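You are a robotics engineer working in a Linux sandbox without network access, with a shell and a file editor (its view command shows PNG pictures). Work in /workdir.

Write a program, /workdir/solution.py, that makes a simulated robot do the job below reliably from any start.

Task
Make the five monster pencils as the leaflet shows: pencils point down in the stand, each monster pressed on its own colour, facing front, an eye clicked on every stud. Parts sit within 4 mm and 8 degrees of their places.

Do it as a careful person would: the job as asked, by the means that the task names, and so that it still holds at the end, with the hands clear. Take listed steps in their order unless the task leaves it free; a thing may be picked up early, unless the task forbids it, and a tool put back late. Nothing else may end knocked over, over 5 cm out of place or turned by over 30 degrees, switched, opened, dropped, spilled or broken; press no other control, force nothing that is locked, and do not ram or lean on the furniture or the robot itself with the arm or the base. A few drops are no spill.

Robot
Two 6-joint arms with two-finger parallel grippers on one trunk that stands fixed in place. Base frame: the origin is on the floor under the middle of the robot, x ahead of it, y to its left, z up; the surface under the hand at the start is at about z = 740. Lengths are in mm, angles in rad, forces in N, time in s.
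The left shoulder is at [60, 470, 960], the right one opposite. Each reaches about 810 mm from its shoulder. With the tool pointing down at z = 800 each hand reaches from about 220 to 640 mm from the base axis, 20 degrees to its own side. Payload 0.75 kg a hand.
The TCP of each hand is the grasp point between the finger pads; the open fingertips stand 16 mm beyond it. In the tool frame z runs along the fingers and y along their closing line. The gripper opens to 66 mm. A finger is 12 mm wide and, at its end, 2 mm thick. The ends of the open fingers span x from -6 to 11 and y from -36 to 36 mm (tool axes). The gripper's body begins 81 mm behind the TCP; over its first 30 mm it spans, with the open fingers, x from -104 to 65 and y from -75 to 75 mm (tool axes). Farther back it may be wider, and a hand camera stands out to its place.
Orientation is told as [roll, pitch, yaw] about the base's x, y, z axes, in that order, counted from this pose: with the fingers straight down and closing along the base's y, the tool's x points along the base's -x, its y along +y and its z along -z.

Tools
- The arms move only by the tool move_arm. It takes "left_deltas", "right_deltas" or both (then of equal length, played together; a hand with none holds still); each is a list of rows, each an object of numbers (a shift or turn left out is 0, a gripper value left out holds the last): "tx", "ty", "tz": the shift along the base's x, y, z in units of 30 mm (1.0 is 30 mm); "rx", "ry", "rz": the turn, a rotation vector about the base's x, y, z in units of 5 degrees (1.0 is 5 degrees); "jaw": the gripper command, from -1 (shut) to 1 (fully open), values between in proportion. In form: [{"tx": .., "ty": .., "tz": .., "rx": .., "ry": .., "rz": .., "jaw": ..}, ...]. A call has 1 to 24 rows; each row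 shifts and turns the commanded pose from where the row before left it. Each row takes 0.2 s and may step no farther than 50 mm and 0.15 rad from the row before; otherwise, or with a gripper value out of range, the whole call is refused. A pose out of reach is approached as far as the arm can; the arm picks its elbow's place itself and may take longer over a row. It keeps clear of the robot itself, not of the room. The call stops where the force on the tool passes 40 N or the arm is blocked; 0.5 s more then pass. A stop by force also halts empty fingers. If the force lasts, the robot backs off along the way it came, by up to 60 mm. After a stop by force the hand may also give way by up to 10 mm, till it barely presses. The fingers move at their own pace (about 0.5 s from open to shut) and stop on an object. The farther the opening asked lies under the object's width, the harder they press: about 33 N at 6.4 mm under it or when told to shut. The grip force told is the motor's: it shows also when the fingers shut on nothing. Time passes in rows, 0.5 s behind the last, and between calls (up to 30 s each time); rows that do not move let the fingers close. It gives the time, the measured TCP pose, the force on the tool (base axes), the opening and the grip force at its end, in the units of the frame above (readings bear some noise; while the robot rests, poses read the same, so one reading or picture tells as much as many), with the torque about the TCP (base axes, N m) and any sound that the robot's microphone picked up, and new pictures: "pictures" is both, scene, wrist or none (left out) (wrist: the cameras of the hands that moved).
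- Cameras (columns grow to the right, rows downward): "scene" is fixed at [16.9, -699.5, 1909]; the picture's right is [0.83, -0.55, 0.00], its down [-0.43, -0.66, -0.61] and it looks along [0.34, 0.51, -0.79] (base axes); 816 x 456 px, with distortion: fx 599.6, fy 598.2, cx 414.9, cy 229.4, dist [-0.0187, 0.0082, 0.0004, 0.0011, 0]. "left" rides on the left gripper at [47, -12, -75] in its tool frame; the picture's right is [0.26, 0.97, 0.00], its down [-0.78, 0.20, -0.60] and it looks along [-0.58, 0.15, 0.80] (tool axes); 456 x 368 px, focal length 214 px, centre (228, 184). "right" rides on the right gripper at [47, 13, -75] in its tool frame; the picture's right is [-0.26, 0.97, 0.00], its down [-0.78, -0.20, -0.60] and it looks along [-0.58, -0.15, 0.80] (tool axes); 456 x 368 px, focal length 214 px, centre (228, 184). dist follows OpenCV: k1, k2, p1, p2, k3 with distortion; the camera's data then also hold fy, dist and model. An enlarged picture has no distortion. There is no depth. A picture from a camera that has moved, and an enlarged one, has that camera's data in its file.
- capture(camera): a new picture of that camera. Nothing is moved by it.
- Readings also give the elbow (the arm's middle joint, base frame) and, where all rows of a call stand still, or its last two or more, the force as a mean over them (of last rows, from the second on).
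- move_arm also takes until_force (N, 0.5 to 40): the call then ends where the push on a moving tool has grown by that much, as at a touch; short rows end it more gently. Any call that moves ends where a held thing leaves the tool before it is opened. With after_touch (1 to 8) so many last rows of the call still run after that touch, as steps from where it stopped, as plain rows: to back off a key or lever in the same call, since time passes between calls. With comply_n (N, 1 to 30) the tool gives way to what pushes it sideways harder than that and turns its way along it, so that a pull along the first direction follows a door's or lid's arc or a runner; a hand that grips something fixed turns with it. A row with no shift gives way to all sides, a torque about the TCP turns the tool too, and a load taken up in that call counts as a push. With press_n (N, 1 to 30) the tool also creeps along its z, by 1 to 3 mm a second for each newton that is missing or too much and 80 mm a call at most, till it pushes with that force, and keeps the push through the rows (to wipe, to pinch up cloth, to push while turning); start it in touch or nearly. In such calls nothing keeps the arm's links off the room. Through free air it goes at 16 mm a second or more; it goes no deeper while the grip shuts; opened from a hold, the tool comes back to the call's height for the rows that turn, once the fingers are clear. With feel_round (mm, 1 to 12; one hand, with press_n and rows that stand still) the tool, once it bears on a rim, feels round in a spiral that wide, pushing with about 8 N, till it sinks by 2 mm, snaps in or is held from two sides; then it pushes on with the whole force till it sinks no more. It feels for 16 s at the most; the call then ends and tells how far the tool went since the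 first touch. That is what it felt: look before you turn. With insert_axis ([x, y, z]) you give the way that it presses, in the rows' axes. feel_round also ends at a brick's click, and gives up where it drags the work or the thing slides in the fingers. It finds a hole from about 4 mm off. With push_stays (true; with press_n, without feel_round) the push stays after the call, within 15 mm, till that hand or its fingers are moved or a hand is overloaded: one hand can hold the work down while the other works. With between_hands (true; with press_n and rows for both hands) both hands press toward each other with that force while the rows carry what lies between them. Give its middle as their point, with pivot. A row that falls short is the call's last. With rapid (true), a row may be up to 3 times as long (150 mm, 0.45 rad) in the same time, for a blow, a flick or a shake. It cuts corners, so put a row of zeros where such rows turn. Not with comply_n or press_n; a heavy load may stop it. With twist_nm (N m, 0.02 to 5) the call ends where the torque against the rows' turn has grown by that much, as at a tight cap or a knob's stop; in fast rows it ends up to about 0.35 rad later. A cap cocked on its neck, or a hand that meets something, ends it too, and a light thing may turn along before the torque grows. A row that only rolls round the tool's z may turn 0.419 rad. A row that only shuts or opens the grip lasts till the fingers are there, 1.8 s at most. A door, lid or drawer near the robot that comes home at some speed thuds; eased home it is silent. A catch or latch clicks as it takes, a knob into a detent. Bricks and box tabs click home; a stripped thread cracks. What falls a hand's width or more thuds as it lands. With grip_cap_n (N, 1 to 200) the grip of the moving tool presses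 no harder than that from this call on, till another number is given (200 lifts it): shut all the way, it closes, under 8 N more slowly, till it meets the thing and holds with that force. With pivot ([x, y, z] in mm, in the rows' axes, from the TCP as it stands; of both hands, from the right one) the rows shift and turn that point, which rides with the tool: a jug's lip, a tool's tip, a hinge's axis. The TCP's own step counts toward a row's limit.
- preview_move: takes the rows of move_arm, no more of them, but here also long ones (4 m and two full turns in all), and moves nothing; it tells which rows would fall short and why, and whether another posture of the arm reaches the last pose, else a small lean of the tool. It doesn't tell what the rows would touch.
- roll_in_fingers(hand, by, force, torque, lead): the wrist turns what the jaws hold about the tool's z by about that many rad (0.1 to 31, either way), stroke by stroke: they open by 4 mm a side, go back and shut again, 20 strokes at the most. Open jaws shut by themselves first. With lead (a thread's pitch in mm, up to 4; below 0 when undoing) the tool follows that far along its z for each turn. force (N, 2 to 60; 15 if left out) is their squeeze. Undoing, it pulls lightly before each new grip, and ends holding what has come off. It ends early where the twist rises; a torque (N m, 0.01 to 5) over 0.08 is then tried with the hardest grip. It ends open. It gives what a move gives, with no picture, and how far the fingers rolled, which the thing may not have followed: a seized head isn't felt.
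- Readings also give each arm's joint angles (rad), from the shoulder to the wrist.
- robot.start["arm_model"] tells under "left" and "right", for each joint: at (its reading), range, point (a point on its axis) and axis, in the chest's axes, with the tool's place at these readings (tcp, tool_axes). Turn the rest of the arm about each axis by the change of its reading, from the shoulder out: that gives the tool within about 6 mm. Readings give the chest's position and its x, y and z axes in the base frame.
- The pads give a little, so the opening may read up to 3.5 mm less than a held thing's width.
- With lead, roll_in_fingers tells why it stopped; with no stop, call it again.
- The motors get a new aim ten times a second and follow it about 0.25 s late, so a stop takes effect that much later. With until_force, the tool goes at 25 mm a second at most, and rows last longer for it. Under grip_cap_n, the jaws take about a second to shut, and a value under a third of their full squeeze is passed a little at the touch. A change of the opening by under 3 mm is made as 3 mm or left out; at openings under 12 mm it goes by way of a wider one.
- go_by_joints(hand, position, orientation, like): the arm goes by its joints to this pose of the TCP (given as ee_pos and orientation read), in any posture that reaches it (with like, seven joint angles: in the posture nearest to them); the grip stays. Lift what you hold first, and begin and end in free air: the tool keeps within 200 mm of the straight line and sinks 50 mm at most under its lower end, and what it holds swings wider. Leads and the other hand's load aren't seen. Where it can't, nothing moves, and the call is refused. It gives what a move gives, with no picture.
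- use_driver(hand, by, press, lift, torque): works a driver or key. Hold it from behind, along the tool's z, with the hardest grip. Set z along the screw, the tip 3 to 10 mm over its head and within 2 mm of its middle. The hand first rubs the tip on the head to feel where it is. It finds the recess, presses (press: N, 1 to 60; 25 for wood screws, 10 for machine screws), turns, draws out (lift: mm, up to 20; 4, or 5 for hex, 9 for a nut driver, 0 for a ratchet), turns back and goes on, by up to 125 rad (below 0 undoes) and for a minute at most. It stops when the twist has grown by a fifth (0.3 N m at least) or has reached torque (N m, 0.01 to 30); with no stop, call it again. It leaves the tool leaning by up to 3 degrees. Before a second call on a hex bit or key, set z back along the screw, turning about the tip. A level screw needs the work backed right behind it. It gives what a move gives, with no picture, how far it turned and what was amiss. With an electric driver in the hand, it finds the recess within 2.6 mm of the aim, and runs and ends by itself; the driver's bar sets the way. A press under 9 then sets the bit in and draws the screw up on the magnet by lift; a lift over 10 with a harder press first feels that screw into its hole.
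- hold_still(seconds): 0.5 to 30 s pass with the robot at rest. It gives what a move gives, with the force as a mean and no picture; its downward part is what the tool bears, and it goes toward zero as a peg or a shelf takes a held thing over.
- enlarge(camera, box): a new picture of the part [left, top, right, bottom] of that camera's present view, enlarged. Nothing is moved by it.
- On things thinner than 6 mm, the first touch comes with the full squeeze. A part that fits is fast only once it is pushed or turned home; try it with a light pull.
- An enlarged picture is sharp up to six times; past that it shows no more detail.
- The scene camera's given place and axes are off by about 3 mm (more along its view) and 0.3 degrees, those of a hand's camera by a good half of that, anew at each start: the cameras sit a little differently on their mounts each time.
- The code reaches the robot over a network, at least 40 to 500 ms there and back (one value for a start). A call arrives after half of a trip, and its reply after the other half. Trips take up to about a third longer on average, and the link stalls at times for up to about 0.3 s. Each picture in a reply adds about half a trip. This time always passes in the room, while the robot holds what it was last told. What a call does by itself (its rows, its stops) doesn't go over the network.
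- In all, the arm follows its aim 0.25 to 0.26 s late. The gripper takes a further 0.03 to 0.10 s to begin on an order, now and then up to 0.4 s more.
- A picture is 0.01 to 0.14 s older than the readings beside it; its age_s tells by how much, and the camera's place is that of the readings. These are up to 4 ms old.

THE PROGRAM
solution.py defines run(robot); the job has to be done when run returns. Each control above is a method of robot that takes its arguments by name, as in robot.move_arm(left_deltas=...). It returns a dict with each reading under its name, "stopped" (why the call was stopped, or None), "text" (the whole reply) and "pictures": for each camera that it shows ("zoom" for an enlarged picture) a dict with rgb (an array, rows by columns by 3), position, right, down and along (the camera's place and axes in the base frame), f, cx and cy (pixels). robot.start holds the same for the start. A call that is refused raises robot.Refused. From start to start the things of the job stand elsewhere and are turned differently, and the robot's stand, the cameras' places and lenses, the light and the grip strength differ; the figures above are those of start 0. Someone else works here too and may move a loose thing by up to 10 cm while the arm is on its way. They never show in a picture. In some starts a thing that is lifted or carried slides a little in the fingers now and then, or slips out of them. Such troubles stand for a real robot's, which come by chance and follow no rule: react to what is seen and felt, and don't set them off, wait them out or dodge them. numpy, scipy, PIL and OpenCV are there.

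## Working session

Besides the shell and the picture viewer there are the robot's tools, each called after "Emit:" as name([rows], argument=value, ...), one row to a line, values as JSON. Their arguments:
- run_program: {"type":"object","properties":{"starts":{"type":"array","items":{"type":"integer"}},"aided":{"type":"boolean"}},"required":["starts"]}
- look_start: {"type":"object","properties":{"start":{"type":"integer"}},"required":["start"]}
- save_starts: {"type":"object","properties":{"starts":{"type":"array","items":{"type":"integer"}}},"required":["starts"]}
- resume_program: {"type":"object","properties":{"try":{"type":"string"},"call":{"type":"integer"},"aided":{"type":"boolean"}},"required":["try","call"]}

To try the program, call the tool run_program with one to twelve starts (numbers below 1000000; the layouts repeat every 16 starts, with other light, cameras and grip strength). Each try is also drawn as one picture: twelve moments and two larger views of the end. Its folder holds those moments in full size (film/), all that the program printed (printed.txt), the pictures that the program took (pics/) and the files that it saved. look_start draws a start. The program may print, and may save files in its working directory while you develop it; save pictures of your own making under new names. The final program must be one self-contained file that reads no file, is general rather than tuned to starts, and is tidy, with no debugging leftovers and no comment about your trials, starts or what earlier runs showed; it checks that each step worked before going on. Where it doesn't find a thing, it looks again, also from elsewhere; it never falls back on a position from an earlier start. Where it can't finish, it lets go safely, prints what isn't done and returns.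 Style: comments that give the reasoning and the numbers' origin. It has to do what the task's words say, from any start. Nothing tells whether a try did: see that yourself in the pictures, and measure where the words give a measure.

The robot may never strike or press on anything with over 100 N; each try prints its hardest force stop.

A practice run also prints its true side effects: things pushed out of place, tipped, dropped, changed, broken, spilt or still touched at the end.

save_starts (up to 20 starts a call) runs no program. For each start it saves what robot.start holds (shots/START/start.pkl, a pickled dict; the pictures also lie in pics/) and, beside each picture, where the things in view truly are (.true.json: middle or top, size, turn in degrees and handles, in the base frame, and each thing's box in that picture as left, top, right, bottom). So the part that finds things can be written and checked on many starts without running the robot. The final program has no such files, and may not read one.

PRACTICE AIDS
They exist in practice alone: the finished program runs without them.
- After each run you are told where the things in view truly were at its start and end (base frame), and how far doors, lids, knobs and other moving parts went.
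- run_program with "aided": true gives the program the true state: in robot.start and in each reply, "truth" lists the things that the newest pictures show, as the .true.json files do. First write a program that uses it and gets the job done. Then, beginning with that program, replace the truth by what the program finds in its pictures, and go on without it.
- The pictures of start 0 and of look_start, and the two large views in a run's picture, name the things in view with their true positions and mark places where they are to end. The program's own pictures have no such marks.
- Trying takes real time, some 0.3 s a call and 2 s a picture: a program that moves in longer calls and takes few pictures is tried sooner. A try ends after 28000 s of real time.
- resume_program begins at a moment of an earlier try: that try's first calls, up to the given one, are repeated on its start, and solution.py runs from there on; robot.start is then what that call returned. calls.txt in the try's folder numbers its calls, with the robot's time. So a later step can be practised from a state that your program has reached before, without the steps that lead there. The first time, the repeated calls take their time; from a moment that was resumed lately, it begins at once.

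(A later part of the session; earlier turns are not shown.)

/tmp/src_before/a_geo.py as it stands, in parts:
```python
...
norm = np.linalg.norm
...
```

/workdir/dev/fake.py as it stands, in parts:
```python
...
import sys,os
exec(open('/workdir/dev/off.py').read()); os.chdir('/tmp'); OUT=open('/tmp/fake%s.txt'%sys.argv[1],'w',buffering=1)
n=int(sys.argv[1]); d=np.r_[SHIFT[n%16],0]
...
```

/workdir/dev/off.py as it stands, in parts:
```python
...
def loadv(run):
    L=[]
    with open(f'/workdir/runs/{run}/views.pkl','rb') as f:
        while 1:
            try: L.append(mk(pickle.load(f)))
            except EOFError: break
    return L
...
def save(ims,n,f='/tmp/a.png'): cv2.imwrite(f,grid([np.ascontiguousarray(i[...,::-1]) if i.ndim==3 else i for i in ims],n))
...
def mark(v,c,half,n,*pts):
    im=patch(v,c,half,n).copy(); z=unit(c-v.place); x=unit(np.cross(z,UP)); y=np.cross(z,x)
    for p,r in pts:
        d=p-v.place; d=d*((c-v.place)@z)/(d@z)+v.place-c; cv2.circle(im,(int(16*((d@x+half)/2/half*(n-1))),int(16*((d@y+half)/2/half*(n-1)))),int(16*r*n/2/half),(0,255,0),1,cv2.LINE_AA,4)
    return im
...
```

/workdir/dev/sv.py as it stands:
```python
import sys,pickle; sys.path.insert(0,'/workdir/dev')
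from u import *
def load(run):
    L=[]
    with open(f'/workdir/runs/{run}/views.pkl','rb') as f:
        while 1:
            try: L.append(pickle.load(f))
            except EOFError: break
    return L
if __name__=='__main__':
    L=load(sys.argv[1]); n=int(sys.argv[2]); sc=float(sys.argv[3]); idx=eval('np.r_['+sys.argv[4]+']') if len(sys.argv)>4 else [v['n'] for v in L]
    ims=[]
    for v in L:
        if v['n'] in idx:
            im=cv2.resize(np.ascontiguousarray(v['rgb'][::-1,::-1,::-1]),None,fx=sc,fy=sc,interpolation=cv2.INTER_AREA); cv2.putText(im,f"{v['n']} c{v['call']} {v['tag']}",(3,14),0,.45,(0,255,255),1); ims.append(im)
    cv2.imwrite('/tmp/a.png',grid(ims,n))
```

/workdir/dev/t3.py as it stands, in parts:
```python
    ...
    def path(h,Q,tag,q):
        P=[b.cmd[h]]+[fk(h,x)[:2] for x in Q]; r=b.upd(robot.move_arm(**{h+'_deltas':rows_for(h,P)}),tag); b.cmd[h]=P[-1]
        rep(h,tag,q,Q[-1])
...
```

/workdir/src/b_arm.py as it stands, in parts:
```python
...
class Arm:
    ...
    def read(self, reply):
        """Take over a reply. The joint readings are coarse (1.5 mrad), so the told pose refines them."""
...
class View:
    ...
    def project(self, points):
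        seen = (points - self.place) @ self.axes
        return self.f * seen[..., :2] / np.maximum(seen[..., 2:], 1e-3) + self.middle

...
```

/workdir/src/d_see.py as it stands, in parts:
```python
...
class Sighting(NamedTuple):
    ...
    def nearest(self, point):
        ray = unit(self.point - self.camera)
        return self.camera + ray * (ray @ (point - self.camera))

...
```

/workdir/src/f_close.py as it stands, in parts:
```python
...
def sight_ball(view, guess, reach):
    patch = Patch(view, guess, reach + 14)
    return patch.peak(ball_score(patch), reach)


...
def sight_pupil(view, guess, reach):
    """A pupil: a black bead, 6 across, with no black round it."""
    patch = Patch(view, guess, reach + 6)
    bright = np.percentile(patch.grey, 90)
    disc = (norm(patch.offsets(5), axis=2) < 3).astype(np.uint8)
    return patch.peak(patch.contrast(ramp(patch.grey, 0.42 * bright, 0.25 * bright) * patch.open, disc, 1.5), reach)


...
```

```bash
cd /workdir && python3 - <<'EOF'
import sys; sys.path.insert(0,'dev')
from sv import load
for r in ('031_start71','031_start68'):
    L=load(r); print(r,len(L)); print([(v['n'],v['call']) for v in L if 'eye' in v['tag']])
EOF
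python3 dev/sv.py 031_start71 4 0.85 '85:98'
```

```text
031_start71 99
[(86, 777), (87, 785), (88, 787), (89, 791), (90, 793), (91, 798), (92, 800), (93, 801), (94, 816), (95, 830), (96, 832), (97, 833), (98, 845), (99, 914)]
031_start68 226
[(125, 1248), (126, 1256), (127, 1258), (128, 1268), (129, 1270), (130, 1275), (131, 1277), (132, 1278), (133, 1293), (134, 1299), (135, 1301), (136, 1302), (137, 1314), (138, 1376), (139, 1379), (140, 1381), (141, 1388), (142, 1390), (143, 1395), (144, 1397), (145, 1398), (146, 1414), (147, 1421), (148, 1425), (149, 1463), (150, 1465), (151, 1473), (152, 1475), (153, 1481), (154, 1483), (155, 1488), (156, 1490), (157, 1491), (158, 1505), (159, 1513), (160, 1519), (161, 1521), (162, 1530), (163, 1532), (164, 1537), (165, 1539), (166, 1540), (167, 1552), (168, 1559), (169, 1564), (170, 1573), (171, 1576), (172, 1583), (173, 1585), (174, 1590), (175, 1592), (176, 1593), (177, 1605), (178, 1637), (179, 1639), (180, 1640), (181, 1653), (182, 1728), (183, 1737), (184, 1739), (185, 1750), (186, 1752), (187, 1757), (188, 1759), (189, 1760), (190, 1772), (191, 1781), (192, 1787), (193, 1791), (194, 1794), (195, 1798), (196, 1800), (197, 1829), (198, 1837), (199, 1841), (200, 1847), (201, 1849), (202, 1854), (203, 1856), (204, 1857), (205, 1871), (206, 1883), (207, 1887), (208, 1924), (209, 1927), (210, 1929), (211, 1937), (212, 1939), (213, 1944), (214, 1946), (215, 1947), (216, 1952), (217, 1962), (218, 1964), (219, 2023), (220, 2060), (221, 2066), (222, 2068), (223, 2078), (224, 2080), (225, 2084), (226, 2086)]
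```

View /tmp/a.png

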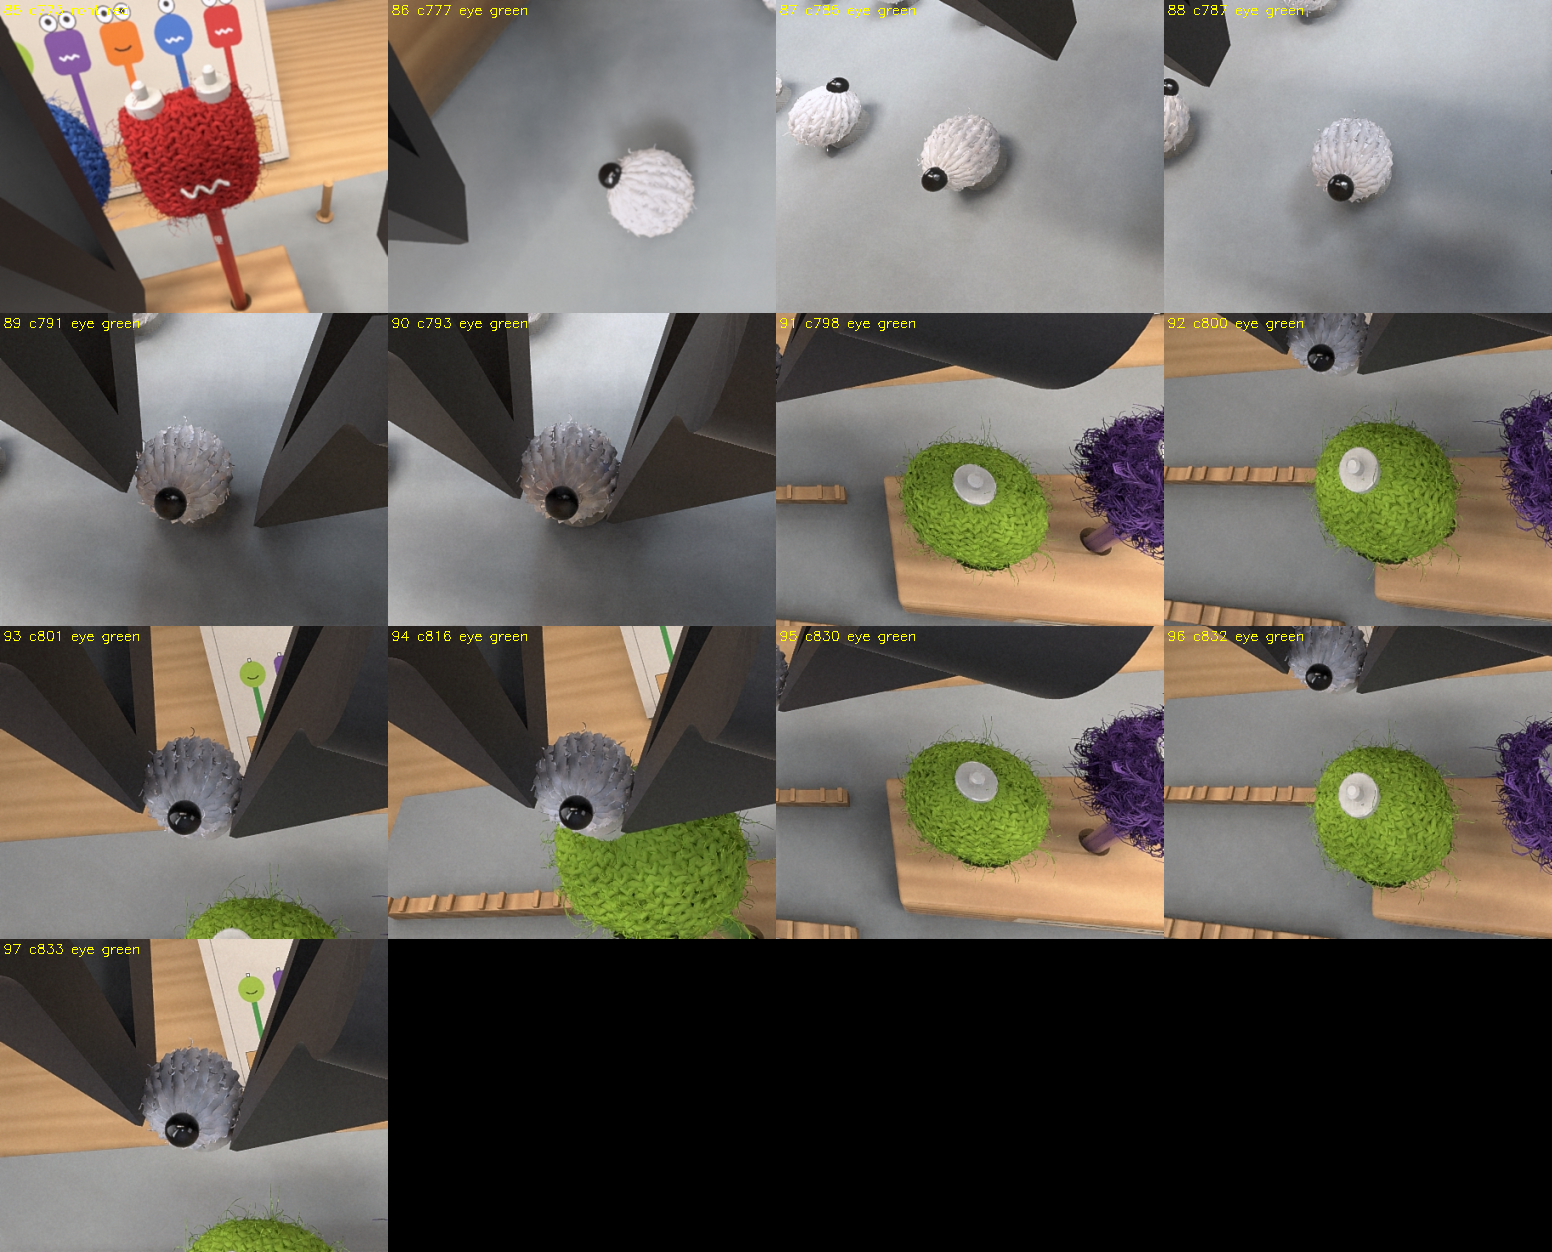

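```bash
cd /workdir && cat > /tmp/t.py <<'EOF'
exec(open('/workdir/dev/off.py').read())
ims=[]
for r in ('031_start68','031_start71'):
    L=[v for v in loadv(r) if 'eye' in v.tag]
    for v in L:
        for k,((p,R),gap) in enumerate(v.hands):
            if norm(R.T@(v.place-p)-[47,0,-75])<25 and (15<gap<20 or 24<gap<27.5):
                c=p+R@[2.5,0,12.5]
                at=v.project(c)
                if norm(at-[228,184])>110: continue
                b=sight_ball(v,c,6); pu=sight_pupil(v,c,14)
                loc=lambda s:R.T@(s.nearest(c)-c)
                print(r[-2:],v.n,v.call,v.tag,k,gap,'ball',loc(b),round(b.score,2),'pupil',loc(pu)-loc(b),round(pu.score,2))
                im=mark(v,c,18,150,(b.point,9.5),(pu.point,3))[::-1,::-1].copy() if 0 else mark(v,c,18,150,(b.point,9.5),(pu.point,3)); cv2.putText(im,str(v.n),(2,12),0,.45,(255,255,0)); ims.append(im)
save(ims,10)
EOF
python3 /tmp/t.py
```

```text
68 128 1268 eye green 0 26.0 ball [-1.5 -0.9 -0.7] 0.82 pupil [ 3.  -3.5  2. ] 0.9
68 129 1270 eye green 0 17.4 ball [-2.4  0.2 -1.4] 0.72 pupil [ 3.  -3.4  2.1] 0.88
68 132 1278 eye green 0 17.4 ball [-3.1  0.4 -1.9] 0.15 pupil [ 3.6 -3.1  2.5] 0.76
68 133 1293 eye green 0 17.2 ball [1.  0.3 0.5] 0.29 pupil [ 2.4 -0.2  1.2] 0.81
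68 136 1302 eye green 0 17.2 ball [0.6 0.5 0.3] 0.17 pupil [ 2.6 -0.4  1.3] 0.8
68 137 1314 eye green 0 17.2 ball [1.  0.4 0.5] 0.25 pupil [ 2.3 -0.2  1.2] 0.82
68 141 1388 eye green 0 26.0 ball [-0.6 -0.  -0.3] 0.55 pupil [ 4.5 -0.   2.2] 0.81
68 142 1390 eye green 0 17.4 ball [-0.8 -1.4 -0.2] 0.29 pupil [ 4.5 -0.2  2.2] 0.84
68 145 1398 eye green 0 17.4 ball [-0.5 -0.2 -0.2] 0.08 pupil [4.8 0.5 2.2] 0.83
68 146 1414 eye green 0 17.4 ball [-0.3  0.  -0.2] 0.12 pupil [4.7 0.1 2.3] 0.83
68 147 1421 eye green 0 26.4 ball [-4.7  1.2 -3. ] 0.08 pupil [6.4 6.9 2.1] 0.02
68 153 1481 eye purple 0 26.0 ball [-0.2  0.8 -0.3] 0.48 pupil [-7.8 -5.9 -4.4] 0.47
68 154 1483 eye purple 0 17.4 ball [-2.  -0.8 -1. ] 0.32 pupil [-7.5 -5.9 -4.8] 0.48
68 157 1491 eye purple 0 17.4 ball [-1.2 -0.5 -0.6] 0.13 pupil [-7.5 -6.2 -4.6] 0.54
68 158 1505 eye purple 0 17.4 ball [-1.1 -1.  -0.5] 0.23 pupil [-7.6 -5.9 -4.8] 0.51
68 162 1530 eye purple 0 26.0 ball [-0.4  0.4 -0.3] 0.96 pupil [-6.  -6.2 -3.2] 0.87
68 163 1532 eye purple 0 17.4 ball [-0.9 -0.3 -0.5] 0.96 pupil [-5.8 -6.6 -3.3] 0.83
68 166 1540 eye purple 0 17.4 ball [-2.  -0.7 -1.1] 0.39 pupil [-4.8 -6.4 -2.8] 0.82
68 167 1552 eye purple 0 17.4 ball [-1.  -0.4 -0.5] 0.5 pupil [-5.8 -6.6 -3.3] 0.7
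68 168 1559 eye purple 0 26.4 ball [4.7 1.5 2. ] 0.36 pupil [  3.9 -11.2   2.2] 0.41
68 172 1583 eye orange 0 26.0 ball [-0.3  0.2 -0.2] 1.05 pupil [-7.7 -4.7 -4.6] 0.48
68 173 1585 eye orange 0 17.4 ball [-0.5 -0.7 -0.2] 0.71 pupil [-7.7 -4.8 -4.8] 0.46
68 176 1593 eye orange 0 17.4 ball [-0.7 -1.5 -0.2] 0.29 pupil [-8.1 -1.  -5.4] 0.44
68 177 1605 eye orange 0 17.4 ball [-0.6 -1.6 -0.1] 0.26 pupil [-8.2 -0.9 -5.5] 0.43
68 180 1640 eye orange 0 17.4 ball [-4.  -1.  -2.3] 0.21 pupil [ 4.3 -6.2  3. ] 0.12
68 181 1653 eye orange 0 17.4 ball [-3.6 -0.9 -2. ] 0.18 pupil [15.6  6.7  5.4] 0.19
68 185 1750 eye orange 0 26.0 ball [-1.5  0.5 -0.9] 1.09 pupil [-6.8 -4.4 -4.2] 0.37
68 186 1752 eye orange 0 17.4 ball [-2.1 -0.8 -1.1] 1.05 pupil [-6.8 -4.5 -4.4] 0.36
68 189 1760 eye orange 0 17.4 ball [-2.8 -1.4 -1.4] 0.52 pupil [-7.5  5.4 -6.9] 0.34
68 190 1772 eye orange 0 17.4 ball [-2.7 -1.6 -1.3] 0.49 pupil [12.5 -6.1  6. ] 0.25
68 195 1798 eye orange 1 26.0 ball [-1.  -0.5 -0.6] 0.54 pupil [-7.8 -0.  -5.1] 0.33
68 196 1800 eye orange 1 17.2 ball [-0.3 -0.6 -0.2] 0.41 pupil [-8.  -0.7 -5.2] 0.34
68 200 1847 eye orange 0 26.0 ball [-0.5  0.5 -0.3] 0.85 pupil [-1.3  7.7 -2.7] 0.84
68 201 1849 eye orange 0 17.4 ball [-0.6  0.4 -0.4] 0.5 pupil [-1.2  8.  -2.7] 0.2
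68 204 1857 eye orange 0 17.4 ball [-1.1 -0.5 -0.5] 0.46 pupil [11.6 -0.2  4.8] 0.28
68 205 1871 eye orange 0 17.4 ball [-1.  -0.3 -0.5] 0.48 pupil [-9.6 -4.1 -6.4] 0.36
68 206 1883 eye orange 0 26.4 ball [-4.8 -1.8 -2.6] 0.1 pupil [ 4.7 -3.7  3.1] 0.43
68 211 1937 eye blue 1 26.0 ball [-2.2  3.2 -0.8] 0.31 pupil [1.2 0.3 0.7] 0.76
68 212 1939 eye blue 1 17.4 ball [-2.8 -0.3 -1.5] 0.25 pupil [1.6 3.9 1.3] 0.74
68 215 1947 eye blue 1 17.4 ball [-1.9 -0.5 -1.1] 0.19 pupil [-0.1  4.2  0.4] 0.8
68 216 1952 eye blue 1 17.4 ball [-1.7  0.1 -0.8] 0.18 pupil [-0.1  3.7  0.4] 0.76
68 223 2078 eye blue 0 26.0 ball [-0.4  1.1 -0.4] 0.32 pupil [-8.6 -2.1 -5.6] 0.58
68 224 2080 eye blue 0 17.4 ball [-1.3 -1.2 -0.6] 0.15 pupil [-8.7 -1.6 -6.1] 0.6
71 89 791 eye green 0 25.5 ball [ 0.   1.  -0.2] 0.23 pupil [5.6 0.6 2.2] 0.89
71 90 793 eye green 0 17.3 ball [-4.7 -1.6 -2.4] 0.05 pupil [9.2 0.2 4.6] 0.84
71 93 801 eye green 0 17.3 ball [ 5.2 -0.4  2.3] 0.14 pupil [0.5 0.7 0.1] 0.79
71 94 816 eye green 0 17.3 ball [0.8 0.3 0.3] 0.23 pupil [ 5.  -0.   2.1] 0.79
71 97 833 eye green 0 17.3 ball [ 2.8 -0.3  1.4] 0.14 pupil [2.8 1.2 1. ] 0.77
71 98 845 eye green 0 17.3 ball [0.5 0.8 0.1] 0.24 pupil [5.3 0.2 2.2] 0.78
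```

View /tmp/a.png

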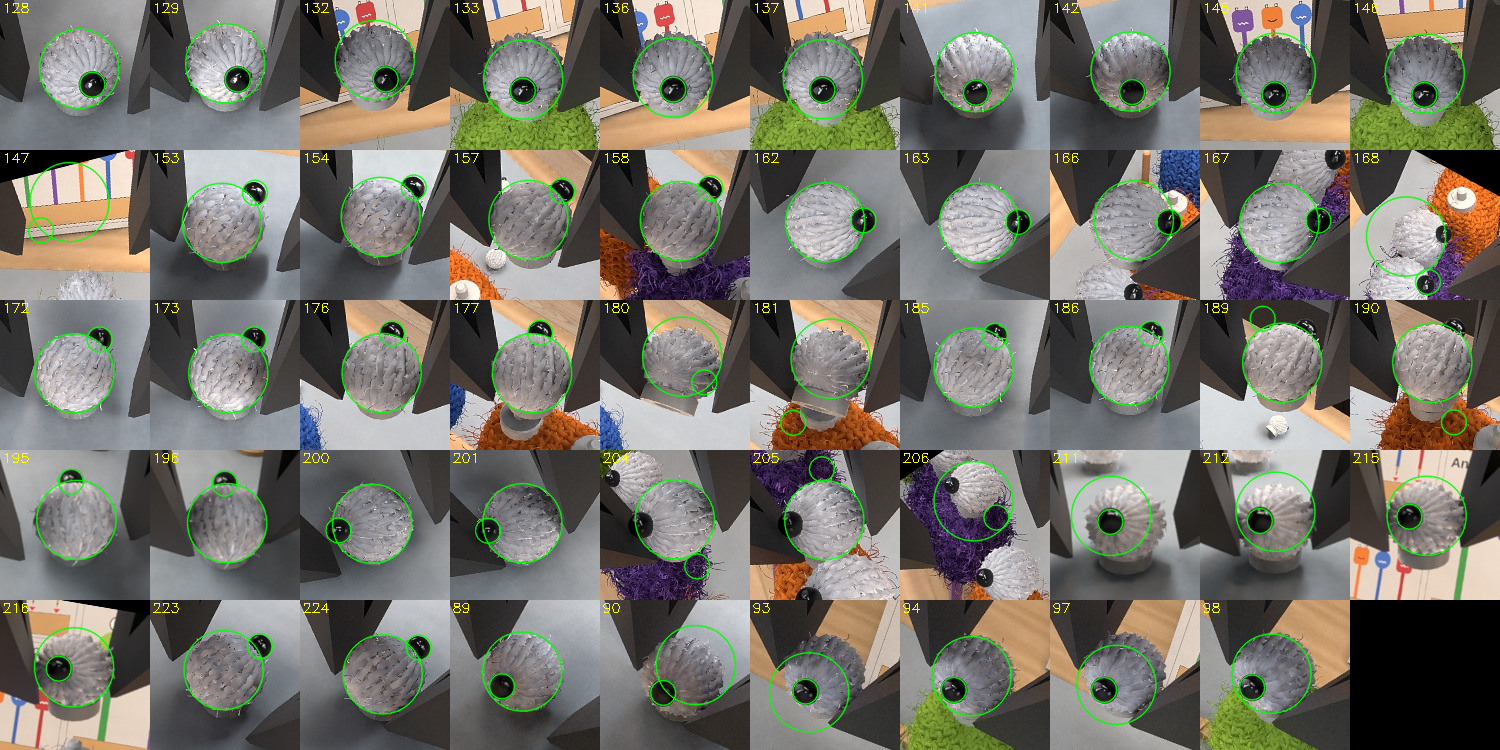

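```bash
cd /workdir && sed -n '1295,1340p;1582,1625p' runs/031_start68/o.txt | sed 's/array//g' | grep -v travel | cut -c1-200
```

```text
== press_eye orange monster time 3765.6
  face right [281.2 -51.  760.2] 0.45
   eye [279.2 -45.  760.2] 39.77 scores 0.91 0.67 9.37 ([275.0, -48.0, 758.0], 40.0, 0)
  choose 0.31 0.31 None
  grip white eye left az -150.0 tilt 12.0 slant 0.0 xz -0.21 cost 0.31
   look [-12  60   0] 24.01 [31.7] -1.39
   look [6 0 0] 40.39 [12.5] 0.29
   twice [279.  -45.1 758.7] dz -1.45 miss 0.05 scores 1.13 1.22
   settle left 1 [-0.3  1.3 -1.1] [0.2 0.4 0.1]
   settle left 3 [ 0.1 -0.   0.6] [-0.1  0.1  0.2]
   gripped white eye 17.4 [-0.1  0.1 -0.6] [ 0.7 -0.6 -0.6] ('T', ([ 5. ,  2.9, -0.3]), 0, 0)
   lifted [ 0.8 -0.1 46.8] ('T', ([ 5.7,  2.8, -0.5]), -1, 0)
   look [  0 -60   0] 26.12 [28.2] -2.0
   look [-6  0  0] 23.17 [33.6] 0.16
   twice [422.7 151.6 952.7] dz 0.66 miss 0.1 scores 0.62 0.77
   hover 1 ('T', ([3.3, 1.7, 0.9]), -26, 2) ('T', ([1. , 4. , 1.7]), 0, 4)
    down [ 0.6  0.9 25.5] [ 0.1  0.4 -0.2] lag -3.18 [-0.2 -0.7  2.7]
    down [-0.5  0.8 20. ] [ 0.3  1.  -0.2] lag -1.21 [ 2.  -0.7  3.7]
    down [ 0.8  0.2 14.8] [ 0.3  1.  -0.2] lag 0.4 [ 0.9 -1.8  4.2]
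    down [ 0.2 -0.8 10.8] [ 0.3  1.6 -0.2] lag -1.21 [ 1.1 -1.7  2.2]
    down [-1.   0.1  5.3] [ 0.8  2.4 -0.4] lag -3.21 [-3.4  2.3  0.4]
    down [-0.7 -0.   4.8] [ 0.8  2.4 -0.5] lag -1.81 [-7.9  6.2  1.2]
    down [-0.5 -0.3  4.6] [ 0.8  2.3 -0.6] lag 0.13 [-1.3  0.8  5.5]
    down [ 0.2 -0.9  4.5] [ 0.6  2.2 -0.6] lag 2.29 [ 2.1 -2.3  9.7]
    down [ 0.4 -0.6  4.4] [ 0.5  2.2 -0.6] lag 4.56 [ 1.5 -0.8 10.5]
    down [ 0.6 -0.8  4.1] [ 0.5  2.2 -0.7] lag 6.02 [-6.2  5.  10. ]
   at ('T', ([3.6, 2.8, 1.5]), -26, 2) ('T', ([0. , 5. , 2.7]), -1, 4)
    press [ 0.6 -1.1  4. ] [ 0.4  2.3 -0.5] lag 9.19 [ 0.6 -1.3 17. ]
    press [ 1.  -0.7  3.9] [ 0.4  2.4 -0.4] lag 12.45 [-1.1  1.5 19.6]
    press [ 1.5 -0.3  3.7] [ 0.4  2.3 -0.4] lag 15.76 [-3.5  3.3 20.5]
    press [ 1.5 -0.2  3.6] [ 0.5  2.3 -0.4] lag 19.14 [-3.3  3.1 24.5]
    press [ 1.4 -0.3  2.9] [ 0.6  2.4 -0.5] lag 21.92 [ 0.6  0.6 28.8]
    press [ -6.8  -1.8 -24.7] [ 2.7  5.6 -0.6] lag 5.48 [ 0.2 -4.2 14.3]
    press [ -0.5   2.4 -39.9] [ 4.2  4.8 -1.4] lag -1.13 [-3.8 -2.   5.7]
    press [  0.4  -0.3 -42.7] [ 3.5  4.8 -1.1] lag 0.28 [-2.4 -1.5  5.2]
    press [  2.1  -1.5 -46.5] [ 3.3  4.7 -0.9] lag 0.97 [ 0.1 -3.1  7. ]
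    press [  1.2  -0.6 -51.4] [ 3.7  5.3 -0.9] lag 0.18 [ 0.  -4.   7.8]
    press [  0.3  -0.  -55.6] [ 4.   5.7 -1.3] lag 0.74 [ 1.3 -3.8  7.2]
    press [  0.8  -0.3 -60.2] [ 4.   5.7 -1.4] lag 1.74 [-1.7 -2.6  5.5]
== press_eye blue monster time 4612.9
  face right [ 366.2 -142.   760.2] 0.42
   eye [ 347.8 -137.8  760.2] 159.69 scores 0.92 0.62 9.31 ([345.0, -140.0, 758.0], 160.0, 0)
  choose 1.46 1.46 None
  grip white eye right az 30.0 tilt 36.0 slant 0.0 xz -0.59 cost 1.46
   look [-12  60   0] 26.0 [32.5] -1.45
   look [6 0 0] 40.94 [24.3] 0.36
   twice [ 348.7 -137.7  761.3] dz 1.14 miss 0.05 scores 0.76 0.74
   settle right 1 [-0.1  0.6  0.8] [-0.1 -0.2  0.1]
   settle right 4 [0.3 0.1 0.7] [ 0.2  0.  -0.2]
   gripped white eye 17.4 [-0.2 -0.  -0.8] [-0.6 -0.3 -0.7] ('T', ([2.7, 2.3, 3.3]), 0, 0)
   lifted [ 1.6  1.8 50.8] ('T', ([3.3, 2. , 3.1]), 0, 0)
   look [  6 -50   0] 25.72 [36.5] -1.5
   look [  0   0 -16] 26.17 [45.3] 0.83
   twice [432.9  97.9 953.1] dz 1.59 miss 0.02 scores 0.54 0.56
   hover 0 ('T', ([1.5, 1.4, 2.4]), 0, 2) ('T', ([2.9, 2.9, 2.1]), -1, 5)
    down [-0.3 -0.3 25.1] [-0.  -0.   0.1] lag 20.29 [ -8.  -15.1  -2.9]
    down [-0.1 -0.4 23.3] [-0.1  0.1 -0.1] lag 21.59 [-2.2 -5.1  1.2]
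    down [-0.2  0.1 16.6] [-0.2  0.3 -0.2] lag 24.23 [-5.8 -8.7 -1.7]
   at ('T', ([1.8, 2. , 3.4]), 0, 1) ('T', ([2.9, 2.9, 2.1]), -1, 5)
   BLOCKED
    >> 1953 heard: snap
    draw [-1.1 -0.9  0. ] 0.13 [-0.3  0.2  0.5] [2.7 5.  8.6]
    draw [-1.6 -1.2  0. ] 0.16 [-0.3  0.2  0.6] [ 8.8 14.2 10. ]
    draw [-1.3 -1.   0. ] 0.71 [-0.1  0.2  0.2] [-1.2 -3.8 -0.5]
    draw [-0.7  0.1  0. ] 1.68 [ 0.1 -0.2  0.4] [0.8 2.5 0.3]
    draw [-0.3  0.3  0. ] 5.3 [ 0.2 -0.3  0.5] [-0.2 -1.6 -2.5]
    draw [-0.8  0.7  0. ] 3.48 [ 0.2 -0.6  0.1] [ 7.2 13.9  0.9]
   look [  6 -50   0] 25.72 [38.6] -1.41
   look [12  0  0] 31.06 [25.4] 0.35
   twice [451.4 123.9 893.8] dz -59.37 miss 2.0 scores 0.21 0.23
TROUBLE the thing at [418. 100. 938.] is not as expected 1964
    down [-0.8 -1.9 20.1] [-0.4 -0.1 -0.3] lag 3.02 [-3.  -3.9  3. ]
    down [-0.  -0.4 17. ] [ 0.1  0.2 -0.7] lag 3.67 [-5.4 -7.5  4.5]
    down [ 0.5  1.6 16.1] [ 0.6  0.2 -1. ] lag 6.75 [-3.1 -5.1  9.2]
    >> 1973 heard: pop
```

```bash
cd /workdir && sed -n '469,546p' runs/031_start68/o.txt | sed 's/array//g' | grep -v -E "travel|draw" | cut -c1-200;  sed -n '882,905p' runs/031_start68/o.txt | sed 's/array//g' | grep -v -E "travel|draw" | cut -c1-200; for r in 68 71; do grep -E "gripped .* monster|lifted|hover" runs/031_start$r/o.txt | sed 's/array//g' | grep -A2 "gripped .* monster" | cut -c1-150 | grep -v "^--"; done
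```

```text
   monster [ 432.9 -164.   793.2] -0.11 pair -2.0 scores 0.64 0.46 0.1 miss 0.06 lean [0. 0.] ([429.0, -167.0, 792.0], -4.0, 0)
  choose 2.84 2.84 None
  grip orange monster right az 78.0 tilt 60.0 slant 0.0 xz -0.87 cost 2.84
   look [-18  60   0] 24.4 [30.8] -1.55
   look [0 0 0] 38.27 [24.5] 0.0
   twice [ 427.6 -168.9  817.7] dz 2.46 miss 0.36 scores 0.46 0.27
   settle right 1 [-0.5  0.9  0.6] [0.1 0.3 0.7]
   settle right 6 [ 0.   0.3 -0. ] [-0.5 -0.5 -0.4]
   gripped orange monster 31.0 [-0.2  0.   0.3] [-0.6  1.9  0.5] ('T', ([ 0.6, -2.9,  3.7]), 6, 0)
   lifted [ 0.5  0.3 50.4] ('T', ([ 3. , -3.6,  4.1]), 6, 0)
   yaw 0.0
   look [ 6 60  0] 23.02 [54.9] -1.71
   look [18  0  0] 17.57 [23.4] 1.09
   twice [419.5 165.2 931.8] dz 0.28 miss 0.04 scores 0.62 0.58
   hover [-6.5 -5.8  0.3] ('T', ([-0.1, -3.4,  3.5]), 6, 1) ([422.0, 168.0, 842.0], -30.0, 3)
    down [-0.7  0.1 13.9] [-0.8 -0.2 -0.1] lag -4.03 [1.7 2.  1.4]
    down [ 0.6 -1.  11.4] [-1.  -0.1 -0.6] lag -2.13 [-4.3 -6.5 -1. ]
    down [ 0.   1.3 14.5] [-0.7 -0.2 -0.3] lag -2.51 [-10.2 -13.1  -0.6]
    down [-1.1 -1.4  5.7] [-1.3  0.1 -0.1] lag -0.48 [-1.5 -0.1  1.8]
    down [-1.2 -0.8  5.7] [-1.   0.4 -0.2] lag -0.67 [ -8.  -10.3   0.5]
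    down [0.2 0.7 7.8] [-0.4  0.2 -0.5] lag -0.64 [-2.5 -4.   2.3]
    down [ 0.6 -0.4  3.3] [-0.6 -0.1 -0.5] lag 0.32 [1.6 1.3 2.1]
    down [-0.2 -0.1  2.1] [-0.5 -0.  -0.3] lag 0.25 [3.9 3.5 1.6]
    down [-0.3 -0.1  1.7] [-0.5  0.  -0.3] lag 1.16 [-4.7 -5.   0.8]
    down [-0.4  0.5  2. ] [-0.4  0.1 -0.3] lag 1.47 [ -8.9 -11.5   0.8]
    down [0.2 0.5 1.8] [-0.3  0.1 -0.2] lag 2.07 [-4.1 -4.   2.9]
    down [0.6 0.  1.2] [-0.5 -0.1 -0.2] lag 2.99 [-6.6 -9.6  3.1]
    down [0.5 1.1 1.4] [-0.2  0.2 -0.3] lag 3.03 [-7.  -7.4  3.5]
    down [-0.1  0.4  1.2] [-0.3  0.3  0.2] lag 4.04 [-7.5 -8.6  4.4]
    down [-0.1  0.5  1.2] [-0.2  0.3  0.2] lag 4.92 [1.9 2.1 8.2]
    down [1.1 0.3 0.8] [-0.2  0.   0.2] lag 5.77 [-5.2 -6.5  7.8]
   BLOCKED
   look [12 60  0] 24.38 [54.2] -1.53
   look [18  0  0] 15.72 [23.4] 1.49
   twice [420.  163.9 931.5] dz -0.28 miss 0.19 scores 0.52 0.47
   hover [-6.  -7.1 -0. ] ('T', ([-0.5, -3.2,  3.5]), 7, 1) ([422.0, 167.0, 842.0], -30.0, 4)
    down [-0.2 -0.2 12.9] [-0.5 -0.3  0.2] lag -4.33 [-1.  -0.8 -0.4]
    down [-0.4 -0.  11.5] [-0.3  0.2 -0. ] lag -2.54 [4.  4.4 2.6]
    down [-0.8  0.3 11.5] [-0.2  0.2  0. ] lag -1.69 [0.4 1.4 1.3]
    down [ 0.2 -0.1 12.7] [-0.5 -0.2  0.1] lag -0.83 [-10.3 -12.6  -0.2]
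    down [ 1.   0.4 11.5] [-0.3 -0.1 -0.2] lag 0.24 [1.5 1.5 2.9]
    down [-0.8 -0.1  5.9] [-0.9  0.3 -0.3] lag 0.38 [1.2 0.3 3. ]
    down [-1.5 -0.6  1.8] [-1.   0.4 -0.3] lag 0.32 [3.6 4.6 4. ]
    down [-0.8 -0.2  2.4] [-0.9 -0.1 -0.1] lag 1.21 [-4.8 -6.1  1.2]
    down [-0.7 -0.   1.8] [-0.9 -0.1 -0.1] lag 1.89 [-4.2 -5.   3.7]
    down [0.1 0.1 1.9] [-0.7 -0.1 -0.3] lag 2.66 [-3.  -4.   2.6]
    down [0.8 0.6 1.8] [-0.6  0.2 -0.7] lag 2.81 [ -9.4 -11.    3. ]
    down [0.4 0.3 1.6] [-0.9 -0.3 -0.2] lag 3.56 [ -8.7 -10.9   2.8]
    down [0.2 0.5 1.6] [-0.8 -0.2 -0.1] lag 4.42 [1.4 1.7 6.3]
    down [ 1.6 -0.1  1. ] [-0.9  0.2 -0.8] lag 5.12 [-7.3 -9.6  6.7]
    down [1.3 0.3 1.3] [-1.  -0.5 -0.2] lag 6.05 [-1.5 -2.3  7.4]
   BLOCKED
TROUBLE the orange monster does not go onto its pencil 621
  grip red monster right az 90.0 tilt 40.0 slant 0.0 xz -0.64 cost 0.96
   look [-24  60   0] 26.6 [32.4] -1.4
   look [0 0 0] 37.75 [26.6] 0.0
   twice [ 515.3 -126.5  816.6] dz 0.97 miss 0.32 scores 0.53 0.49
   settle right 2 [-0.2 -1.4  1.4] [-0.5  0.7  0.2]
   settle right 6 [-0.2  0.2 -0.5] [-0.1 -0.3  0. ]
   gripped red monster 30.6 [0.2 0.2 0.5] [ 0.6 -0.3  0.3] ('T', ([3.3, 3.5, 2.6]), 1, 1)
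   lifted [ 2.2  2.2 53. ] ('T', ([3.5, 3.7, 2.6]), 1, 1)
   yaw 5.0
   look [ 0 60  0] 31.71 [62.4] -2.0
   look [-6  0  0] 19.56 [39.3] 0.45
   twice [420.5  12.6 954.7] dz 23.16 miss 2.06 scores 0.01 0.32
TROUBLE the thing at [420.  30. 939.] is not as expected 1072
   gripped green monster 38.7 [-0.8  0.5 -0.6] [-0.4 -0.3 -0.8] ('T', ([4.1, 2.2, 0. ]), 2, 0)
   lifted [ 2.4 -2.5 56.5] ('T', ([3.5, 1.7, 0.5]), 1, 1)
   hover [-8.6 -1.4 -0.1] ('T', ([-0.7,  1.7,  2.1]), -1, 1) ([422.0, 302.0, 842.0], 18.0, 3)
   gripped purple monster 33.9 [-1.9 -0.2 -1.2] [-1.7 -0.3 -0.9] ('T', ([3.7, 2.2, 0.3]), -1, 1)
   lifted [ 0.8 -0.4 52.4] ('T', ([3.5, 1.8, 0.7]), -2, 1)
   hover [ 8.4 -2.7 -0.7] ('T', ([-0.3, -0.1,  0.9]), -2, 1) ([428.0, 235.0, 842.0], 0.0, 4)
   gripped orange monster 31.0 [-0.2  0.   0.3] [-0.6  1.9  0.5] ('T', ([ 0.6, -2.9,  3.7]), 6, 0)
   lifted [ 0.5  0.3 50.4] ('T', ([ 3. , -3.6,  4.1]), 6, 0)
   hover [-6.5 -5.8  0.3] ('T', ([-0.1, -3.4,  3.5]), 6, 1) ([422.0, 168.0, 842.0], -30.0, 3)
   gripped orange monster 44.0 [-1.9 -0.5 -0.4] [-1.6 -0.6 -0.9] ('T', ([ 2.1,  0.7, -0.8]), 0, 2)
   lifted [ 1.4 -2.  51.4] ('T', ([ 1.6, -0.3, -0.5]), 0, 2)
   hover [-3.6 -9.7 -0.7] ('T', ([-0.7,  0.8,  0.9]), 0, 2) ([422.0, 167.0, 842.0], -30.0, 4)
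   gripped orange monster 44.2 [-0.   0.4 -0.9] [-0.1  0.3 -1.2] ('T', ([0.2, 0.2, 2.4]), -1, 5)
   gripped orange monster 33.9 [-0.1  0.4  0.3] [ 0.3  0.8 -0.6] ('T', ([2.3, 2. , 1.2]), -5, 6)
   gripped orange monster 32.1 [ 0.2  0.6 -0. ] [-0.  1. -1.] ('T', ([3. , 2.9, 2.2]), 2, 5)
   gripped orange monster 30.4 [-0.2 -0.   0.6] [ 0.1 -0.7  0.9] ('T', ([0.7, 2.3, 0.5]), -3, 3)
   gripped blue monster 37.8 [ 0.5 -0.1  0.3] [ 0.4 -0.3  0.6] ('T', ([4.5, 3.4, 2.3]), -1, 1)
   lifted [ 0.3  0.9 51.2] ('T', ([3.7, 3.2, 1.5]), -2, 1)
   hover [ 5.5 -2.7 -0.3] ('T', ([0.6, 2.4, 0.9]), -2, 2) ([421.0, 85.0, 842.0], 3.0, 5)
   gripped red monster 30.6 [0.2 0.2 0.5] [ 0.6 -0.3  0.3] ('T', ([3.3, 3.5, 2.6]), 1, 1)
   lifted [ 2.2  2.2 53. ] ('T', ([3.5, 3.7, 2.6]), 1, 1)
   gripped red monster 30.6 [-0.4  0.3 -0.2] [ 0.6  2.  -0.6] ('T', ([ 1.7, -1.4,  2.8]), 8, 2)
   lifted [ 0.3  2.2 51.1] ('T', ([ 3.1, -0.2,  1.8]), 9, 2)
   hover [-9.7 -4.3  0.3] ('T', ([1. , 0.2, 2.5]), 8, 1) ([417.0, 19.0, 842.0], 3.0, 5)
   gripped red monster 30.4 [ 0.2  0.1 -0.1] [ 0.5 -0.1 -0. ] ('T', ([1.6, 2.3, 2. ]), 0, 2)
   lifted [-3.1 -0.3 45.6] ('T', ([ 4.9, -0.1, -0.3]), 1, 1)
   hover 0 ('T', ([0.9, 1.2, 1.4]), 1, 0) ('T', ([0.4, 0.6, 0.8]), 2, 4)
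   gripped green monster 38.8 [-0.8 -0.4 -0.3] [-0.3  0.5 -0.5] ('T', ([ 1.4,  2.3, -0.1]), 1, 1)
   lifted [ 1.8  1.  51.4] ('T', ([2.2, 2.3, 0.3]), 1, 1)
   hover [-8.7  2.3 -0.2] ('T', ([-1.1,  2.1, -0.7]), 1, 0) ([421.0, 153.0, 842.0], 0.0, 4)
   gripped purple monster 33.7 [0.1 0.2 0.1] [ 0.4  0.3 -0.4] ('T', ([ 1.1,  3.8, -0.3]), 0, 1)
   lifted [ 2.4  2.  51.8] ('T', ([ 1.5,  3.8, -0.5]), 0, 1)
   hover [-8.8  4.6  0.4] ('T', ([ 0.1,  3. , -1.1]), 0, 1) ([421.0, 88.0, 842.0], -1.0, 5)
   gripped orange monster 30.3 [-0.3 -0.4 -0.9] [-0.1  0.4 -0.7] ('T', ([1.7, 2.7, 0. ]), 0, 0)
   lifted [ 2.9  0.9 51.6] ('T', ([ 2.5,  2.6, -0.4]), 1, 1)
   hover [-0.5 -2.9  0.7] ('T', ([ 0.2,  3. , -0.5]), 1, 1) ([424.0, 18.0, 842.0], 30.0, 1)
   gripped blue monster 37.7 [-0.3  0.   0.7] [0.  0.1 0.2] ('T', ([ 2.5,  3.3, -0.6]), -1, 1)
   lifted [ 3.9  0.5 51.5] ('T', ([ 2.4,  2.9, -0.1]), -1, 1)
   hover [ 0.1 -3.   0.4] ('T', ([ 0.4,  2.6, -0.6]), -2, 1) ([424.0, -48.0, 842.0], 0.0, 1)
   gripped blue monster 37.4 [ 0.2  0.3 -0.4] [-0.   0.6 -0.2] ('T', ([ 0. ,  3.2, -1. ]), 1, 3)
   gripped red monster 30.3 [-0.2 -0.2 -0.8] [-0.4  0.6 -0.7] ('T', ([1.2, 2.6, 0. ]), 1, 0)
   lifted [ 3.4  0.6 53. ] ('T', ([ 1.6,  3.2, -0. ]), 1, 1)
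   hover [5.7 3.3 1.4] ('T', ([ 0.8,  2.3, -0.2]), 1, 2) ([426.0, -111.0, 842.0], -18.0, 3)
   gripped red monster 30.3 [-0.3 -0.6 -0.1] [-0.3 -0.1  0.2] ('T', ([ 1.7,  3.3, -0.8]), 1, 3)
   lifted [ 1.1 -1.7 45.9] ('T', ([-1.2,  1.2, -0.8]), -364, 6)
   hover 0 ('T', ([ 2.7,  3.6, -1.3]), -4, 5) ('T', ([-2.4,  3.6, -1.9]), 3, 5)
```

```bash
cd /workdir && sed -n '647,681p' runs/031_start68/o.txt | sed 's/array//g' | grep -v -E "travel" | cut -c1-170; grep -E "^  stand" runs/031_start68/o.txt; python3 - <<'EOF'
import sys; sys.path.insert(0,'dev')
from sv import load
for r in ('031_start64',):
    L=load(r); print([(v['n'],v['call'],v['tag'][:10]) for v in L][:14])
L=load('031_start68'); print([(v['n'],v['call']) for v in L if v['tag'] in('monster orange','monster red')])
EOF
python3 dev/sv.py 031_start64 2 1.6 '6:10'
```

```text
== turn_front orange monster time 1780.1
  face left [425.6 163.5 951.5] 0.35
  face left [429.  161.9 929.5] 0.5
   monster [428.7 162.4 930. ] 50.47 pair 52.81 scores 0.69 0.45 0.14 miss 0.41 lean [ 2.9 -2.4] ([428.0, 160.0, 929.0], 51.0, 5)
  grip orange monster left az 0.0 tilt 34.0 slant 0.0 xz -0.56 cost 0.9
   look [-18  60   0] 24.2 [25.8] -1.55
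   look [0 0 0] 35.08 [24.2] 0.0
   twice [429.2 160.2 952.4] dz 0.37 miss 0.3 scores 0.43 0.52
   settle left 0 [ 1.3 -0.6 -1.6] [-0.2 -0.2 -0.2]
   settle left 6 [-0.6 -0.1  0.8] [-0.5 -0.7 -0.3]
   gripped orange monster 44.2 [-0.   0.4 -0.9] [-0.1  0.3 -1.2] ('T', ([0.2, 0.2, 2.4]), -1, 5)
    turn [ 2.  -1.7  0.2] [ 2.   1.1 45. ] [ 2.2 -1.8  2.4]
    turn [ 2.2 -1.  -0.1] [ 5.8  2.5 38.8] [  8.2 -10.3   6. ]
    turn [ 1.6 -1.3  0.2] [ 9.4  4.1 32.8] [ 7.6 -8.2  5.7]
    turn [ 0.1 -0.4 -1.5] [13.4  6.2 26.1] [ 8.4 -9.8  7.9]
    turn [-1.6 -1.6 -1.9] [15.2  7.9 21.3] [  8.5 -10.8   0.1]
    turn [-0.7 -3.4 -1.6] [17.5  9.4 15.4] [  6.8 -11.9  -1.5]
    turn [ 0.1 -3.8 -1.3] [20.2 10.9  9.5] [  6.5 -10.7  -3.6]
    turn [-0.7 -0.9 -0. ] [22.9 12.6  3.9] [  6.9 -13.6  -3.5]
   settle left 3 [-4.9  2.6 -3.7] [ -9.6 -10.2  -0.7]
   relaxed [434.1 157.6 934.1] 2.59 [ 6.3 -4.   3.8] 45.1 ('T', ([0.1, 0.6, 0.1]), 0, 7)
   opened [-5.3 -6.4 -1.4] 62.9 ('T', ([25.1,  2.6,  5.1]), -21, 5)
    draw [-0.1  0.   0. ] 5.07 [-0.4  0.1 -0.8] [ 4.3 -4.9 -3.1]
    draw [0.1 0.  0. ] 11.02 [-0.9  0.  -1.5] [ 5.7 -6.8 -1.3]
    draw [-0.6 -0.5  0. ] 18.1 [-1.1 -0.3 -2.8] [ 7.1 -8.6  0.2]
  face left [434.1 157.6 956.1] 0.37
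  face left [434.1 157.6 934.1] 0.25
   monster [421.5 156.6 921. ] 26.77 pair 2.59 scores 0.54 0.22 0.13 miss 0.66 lean [-0.   1.9] ([409.0, 155.0, 929.0], 24.0, 5)
TROUBLE the orange monster is not as it should be 788
  stand [426.  171.  806.5] 0.74
  stand [422.  173.  806.5] 0.57
  stand [420.  153.  806.5] 0.6
  stand [418.  153.  806.5] 0.58
  stand [414.  153.  806.5] 0.54
  stand [414.  153.  806.5] 0.53
  stand [414.  153.  806.5] 0.51
  stand [416.  157.  806.5] 0.46
  stand [416.  157.  806.5] 0.47
  stand [414.  157.  806.5] 0.55
  stand [416.  157.  806.5] 0.6
[(1, 92, 'pencil gre'), (2, 104, 'pencil gre'), (3, 108, 'pencil gre'), (4, 143, 'pencil gre'), (5, 147, 'pencil pur'), (6, 160, 'pencil pur'), (7, 165, 'pencil pur'), (8, 198, 'pencil pur'), (9, 202, 'pencil pur'), (10, 299, 'pencil pur'), (11, 312, 'pencil pur'), (12, 316, 'pencil pur'), (13, 349, 'pencil pur'), (14, 353, 'pencil ora')]
[(43, 532), (44, 534), (45, 538), (46, 542), (47, 552), (48, 554), (49, 567), (50, 569), (51, 570), (52, 595), (53, 597), (54, 598), (55, 689), (56, 693), (57, 698), (58, 701), (59, 710), (60, 712), (61, 721), (62, 723), (63, 724), (101, 1036), (102, 1039), (103, 1042), (104, 1045), (105, 1056), (106, 1058), (107, 1070), (108, 1072), (109, 1134), (110, 1140), (111, 1143), (112, 1147), (113, 1152), (114, 1154), (115, 1165), (116, 1167), (117, 1168)]
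```

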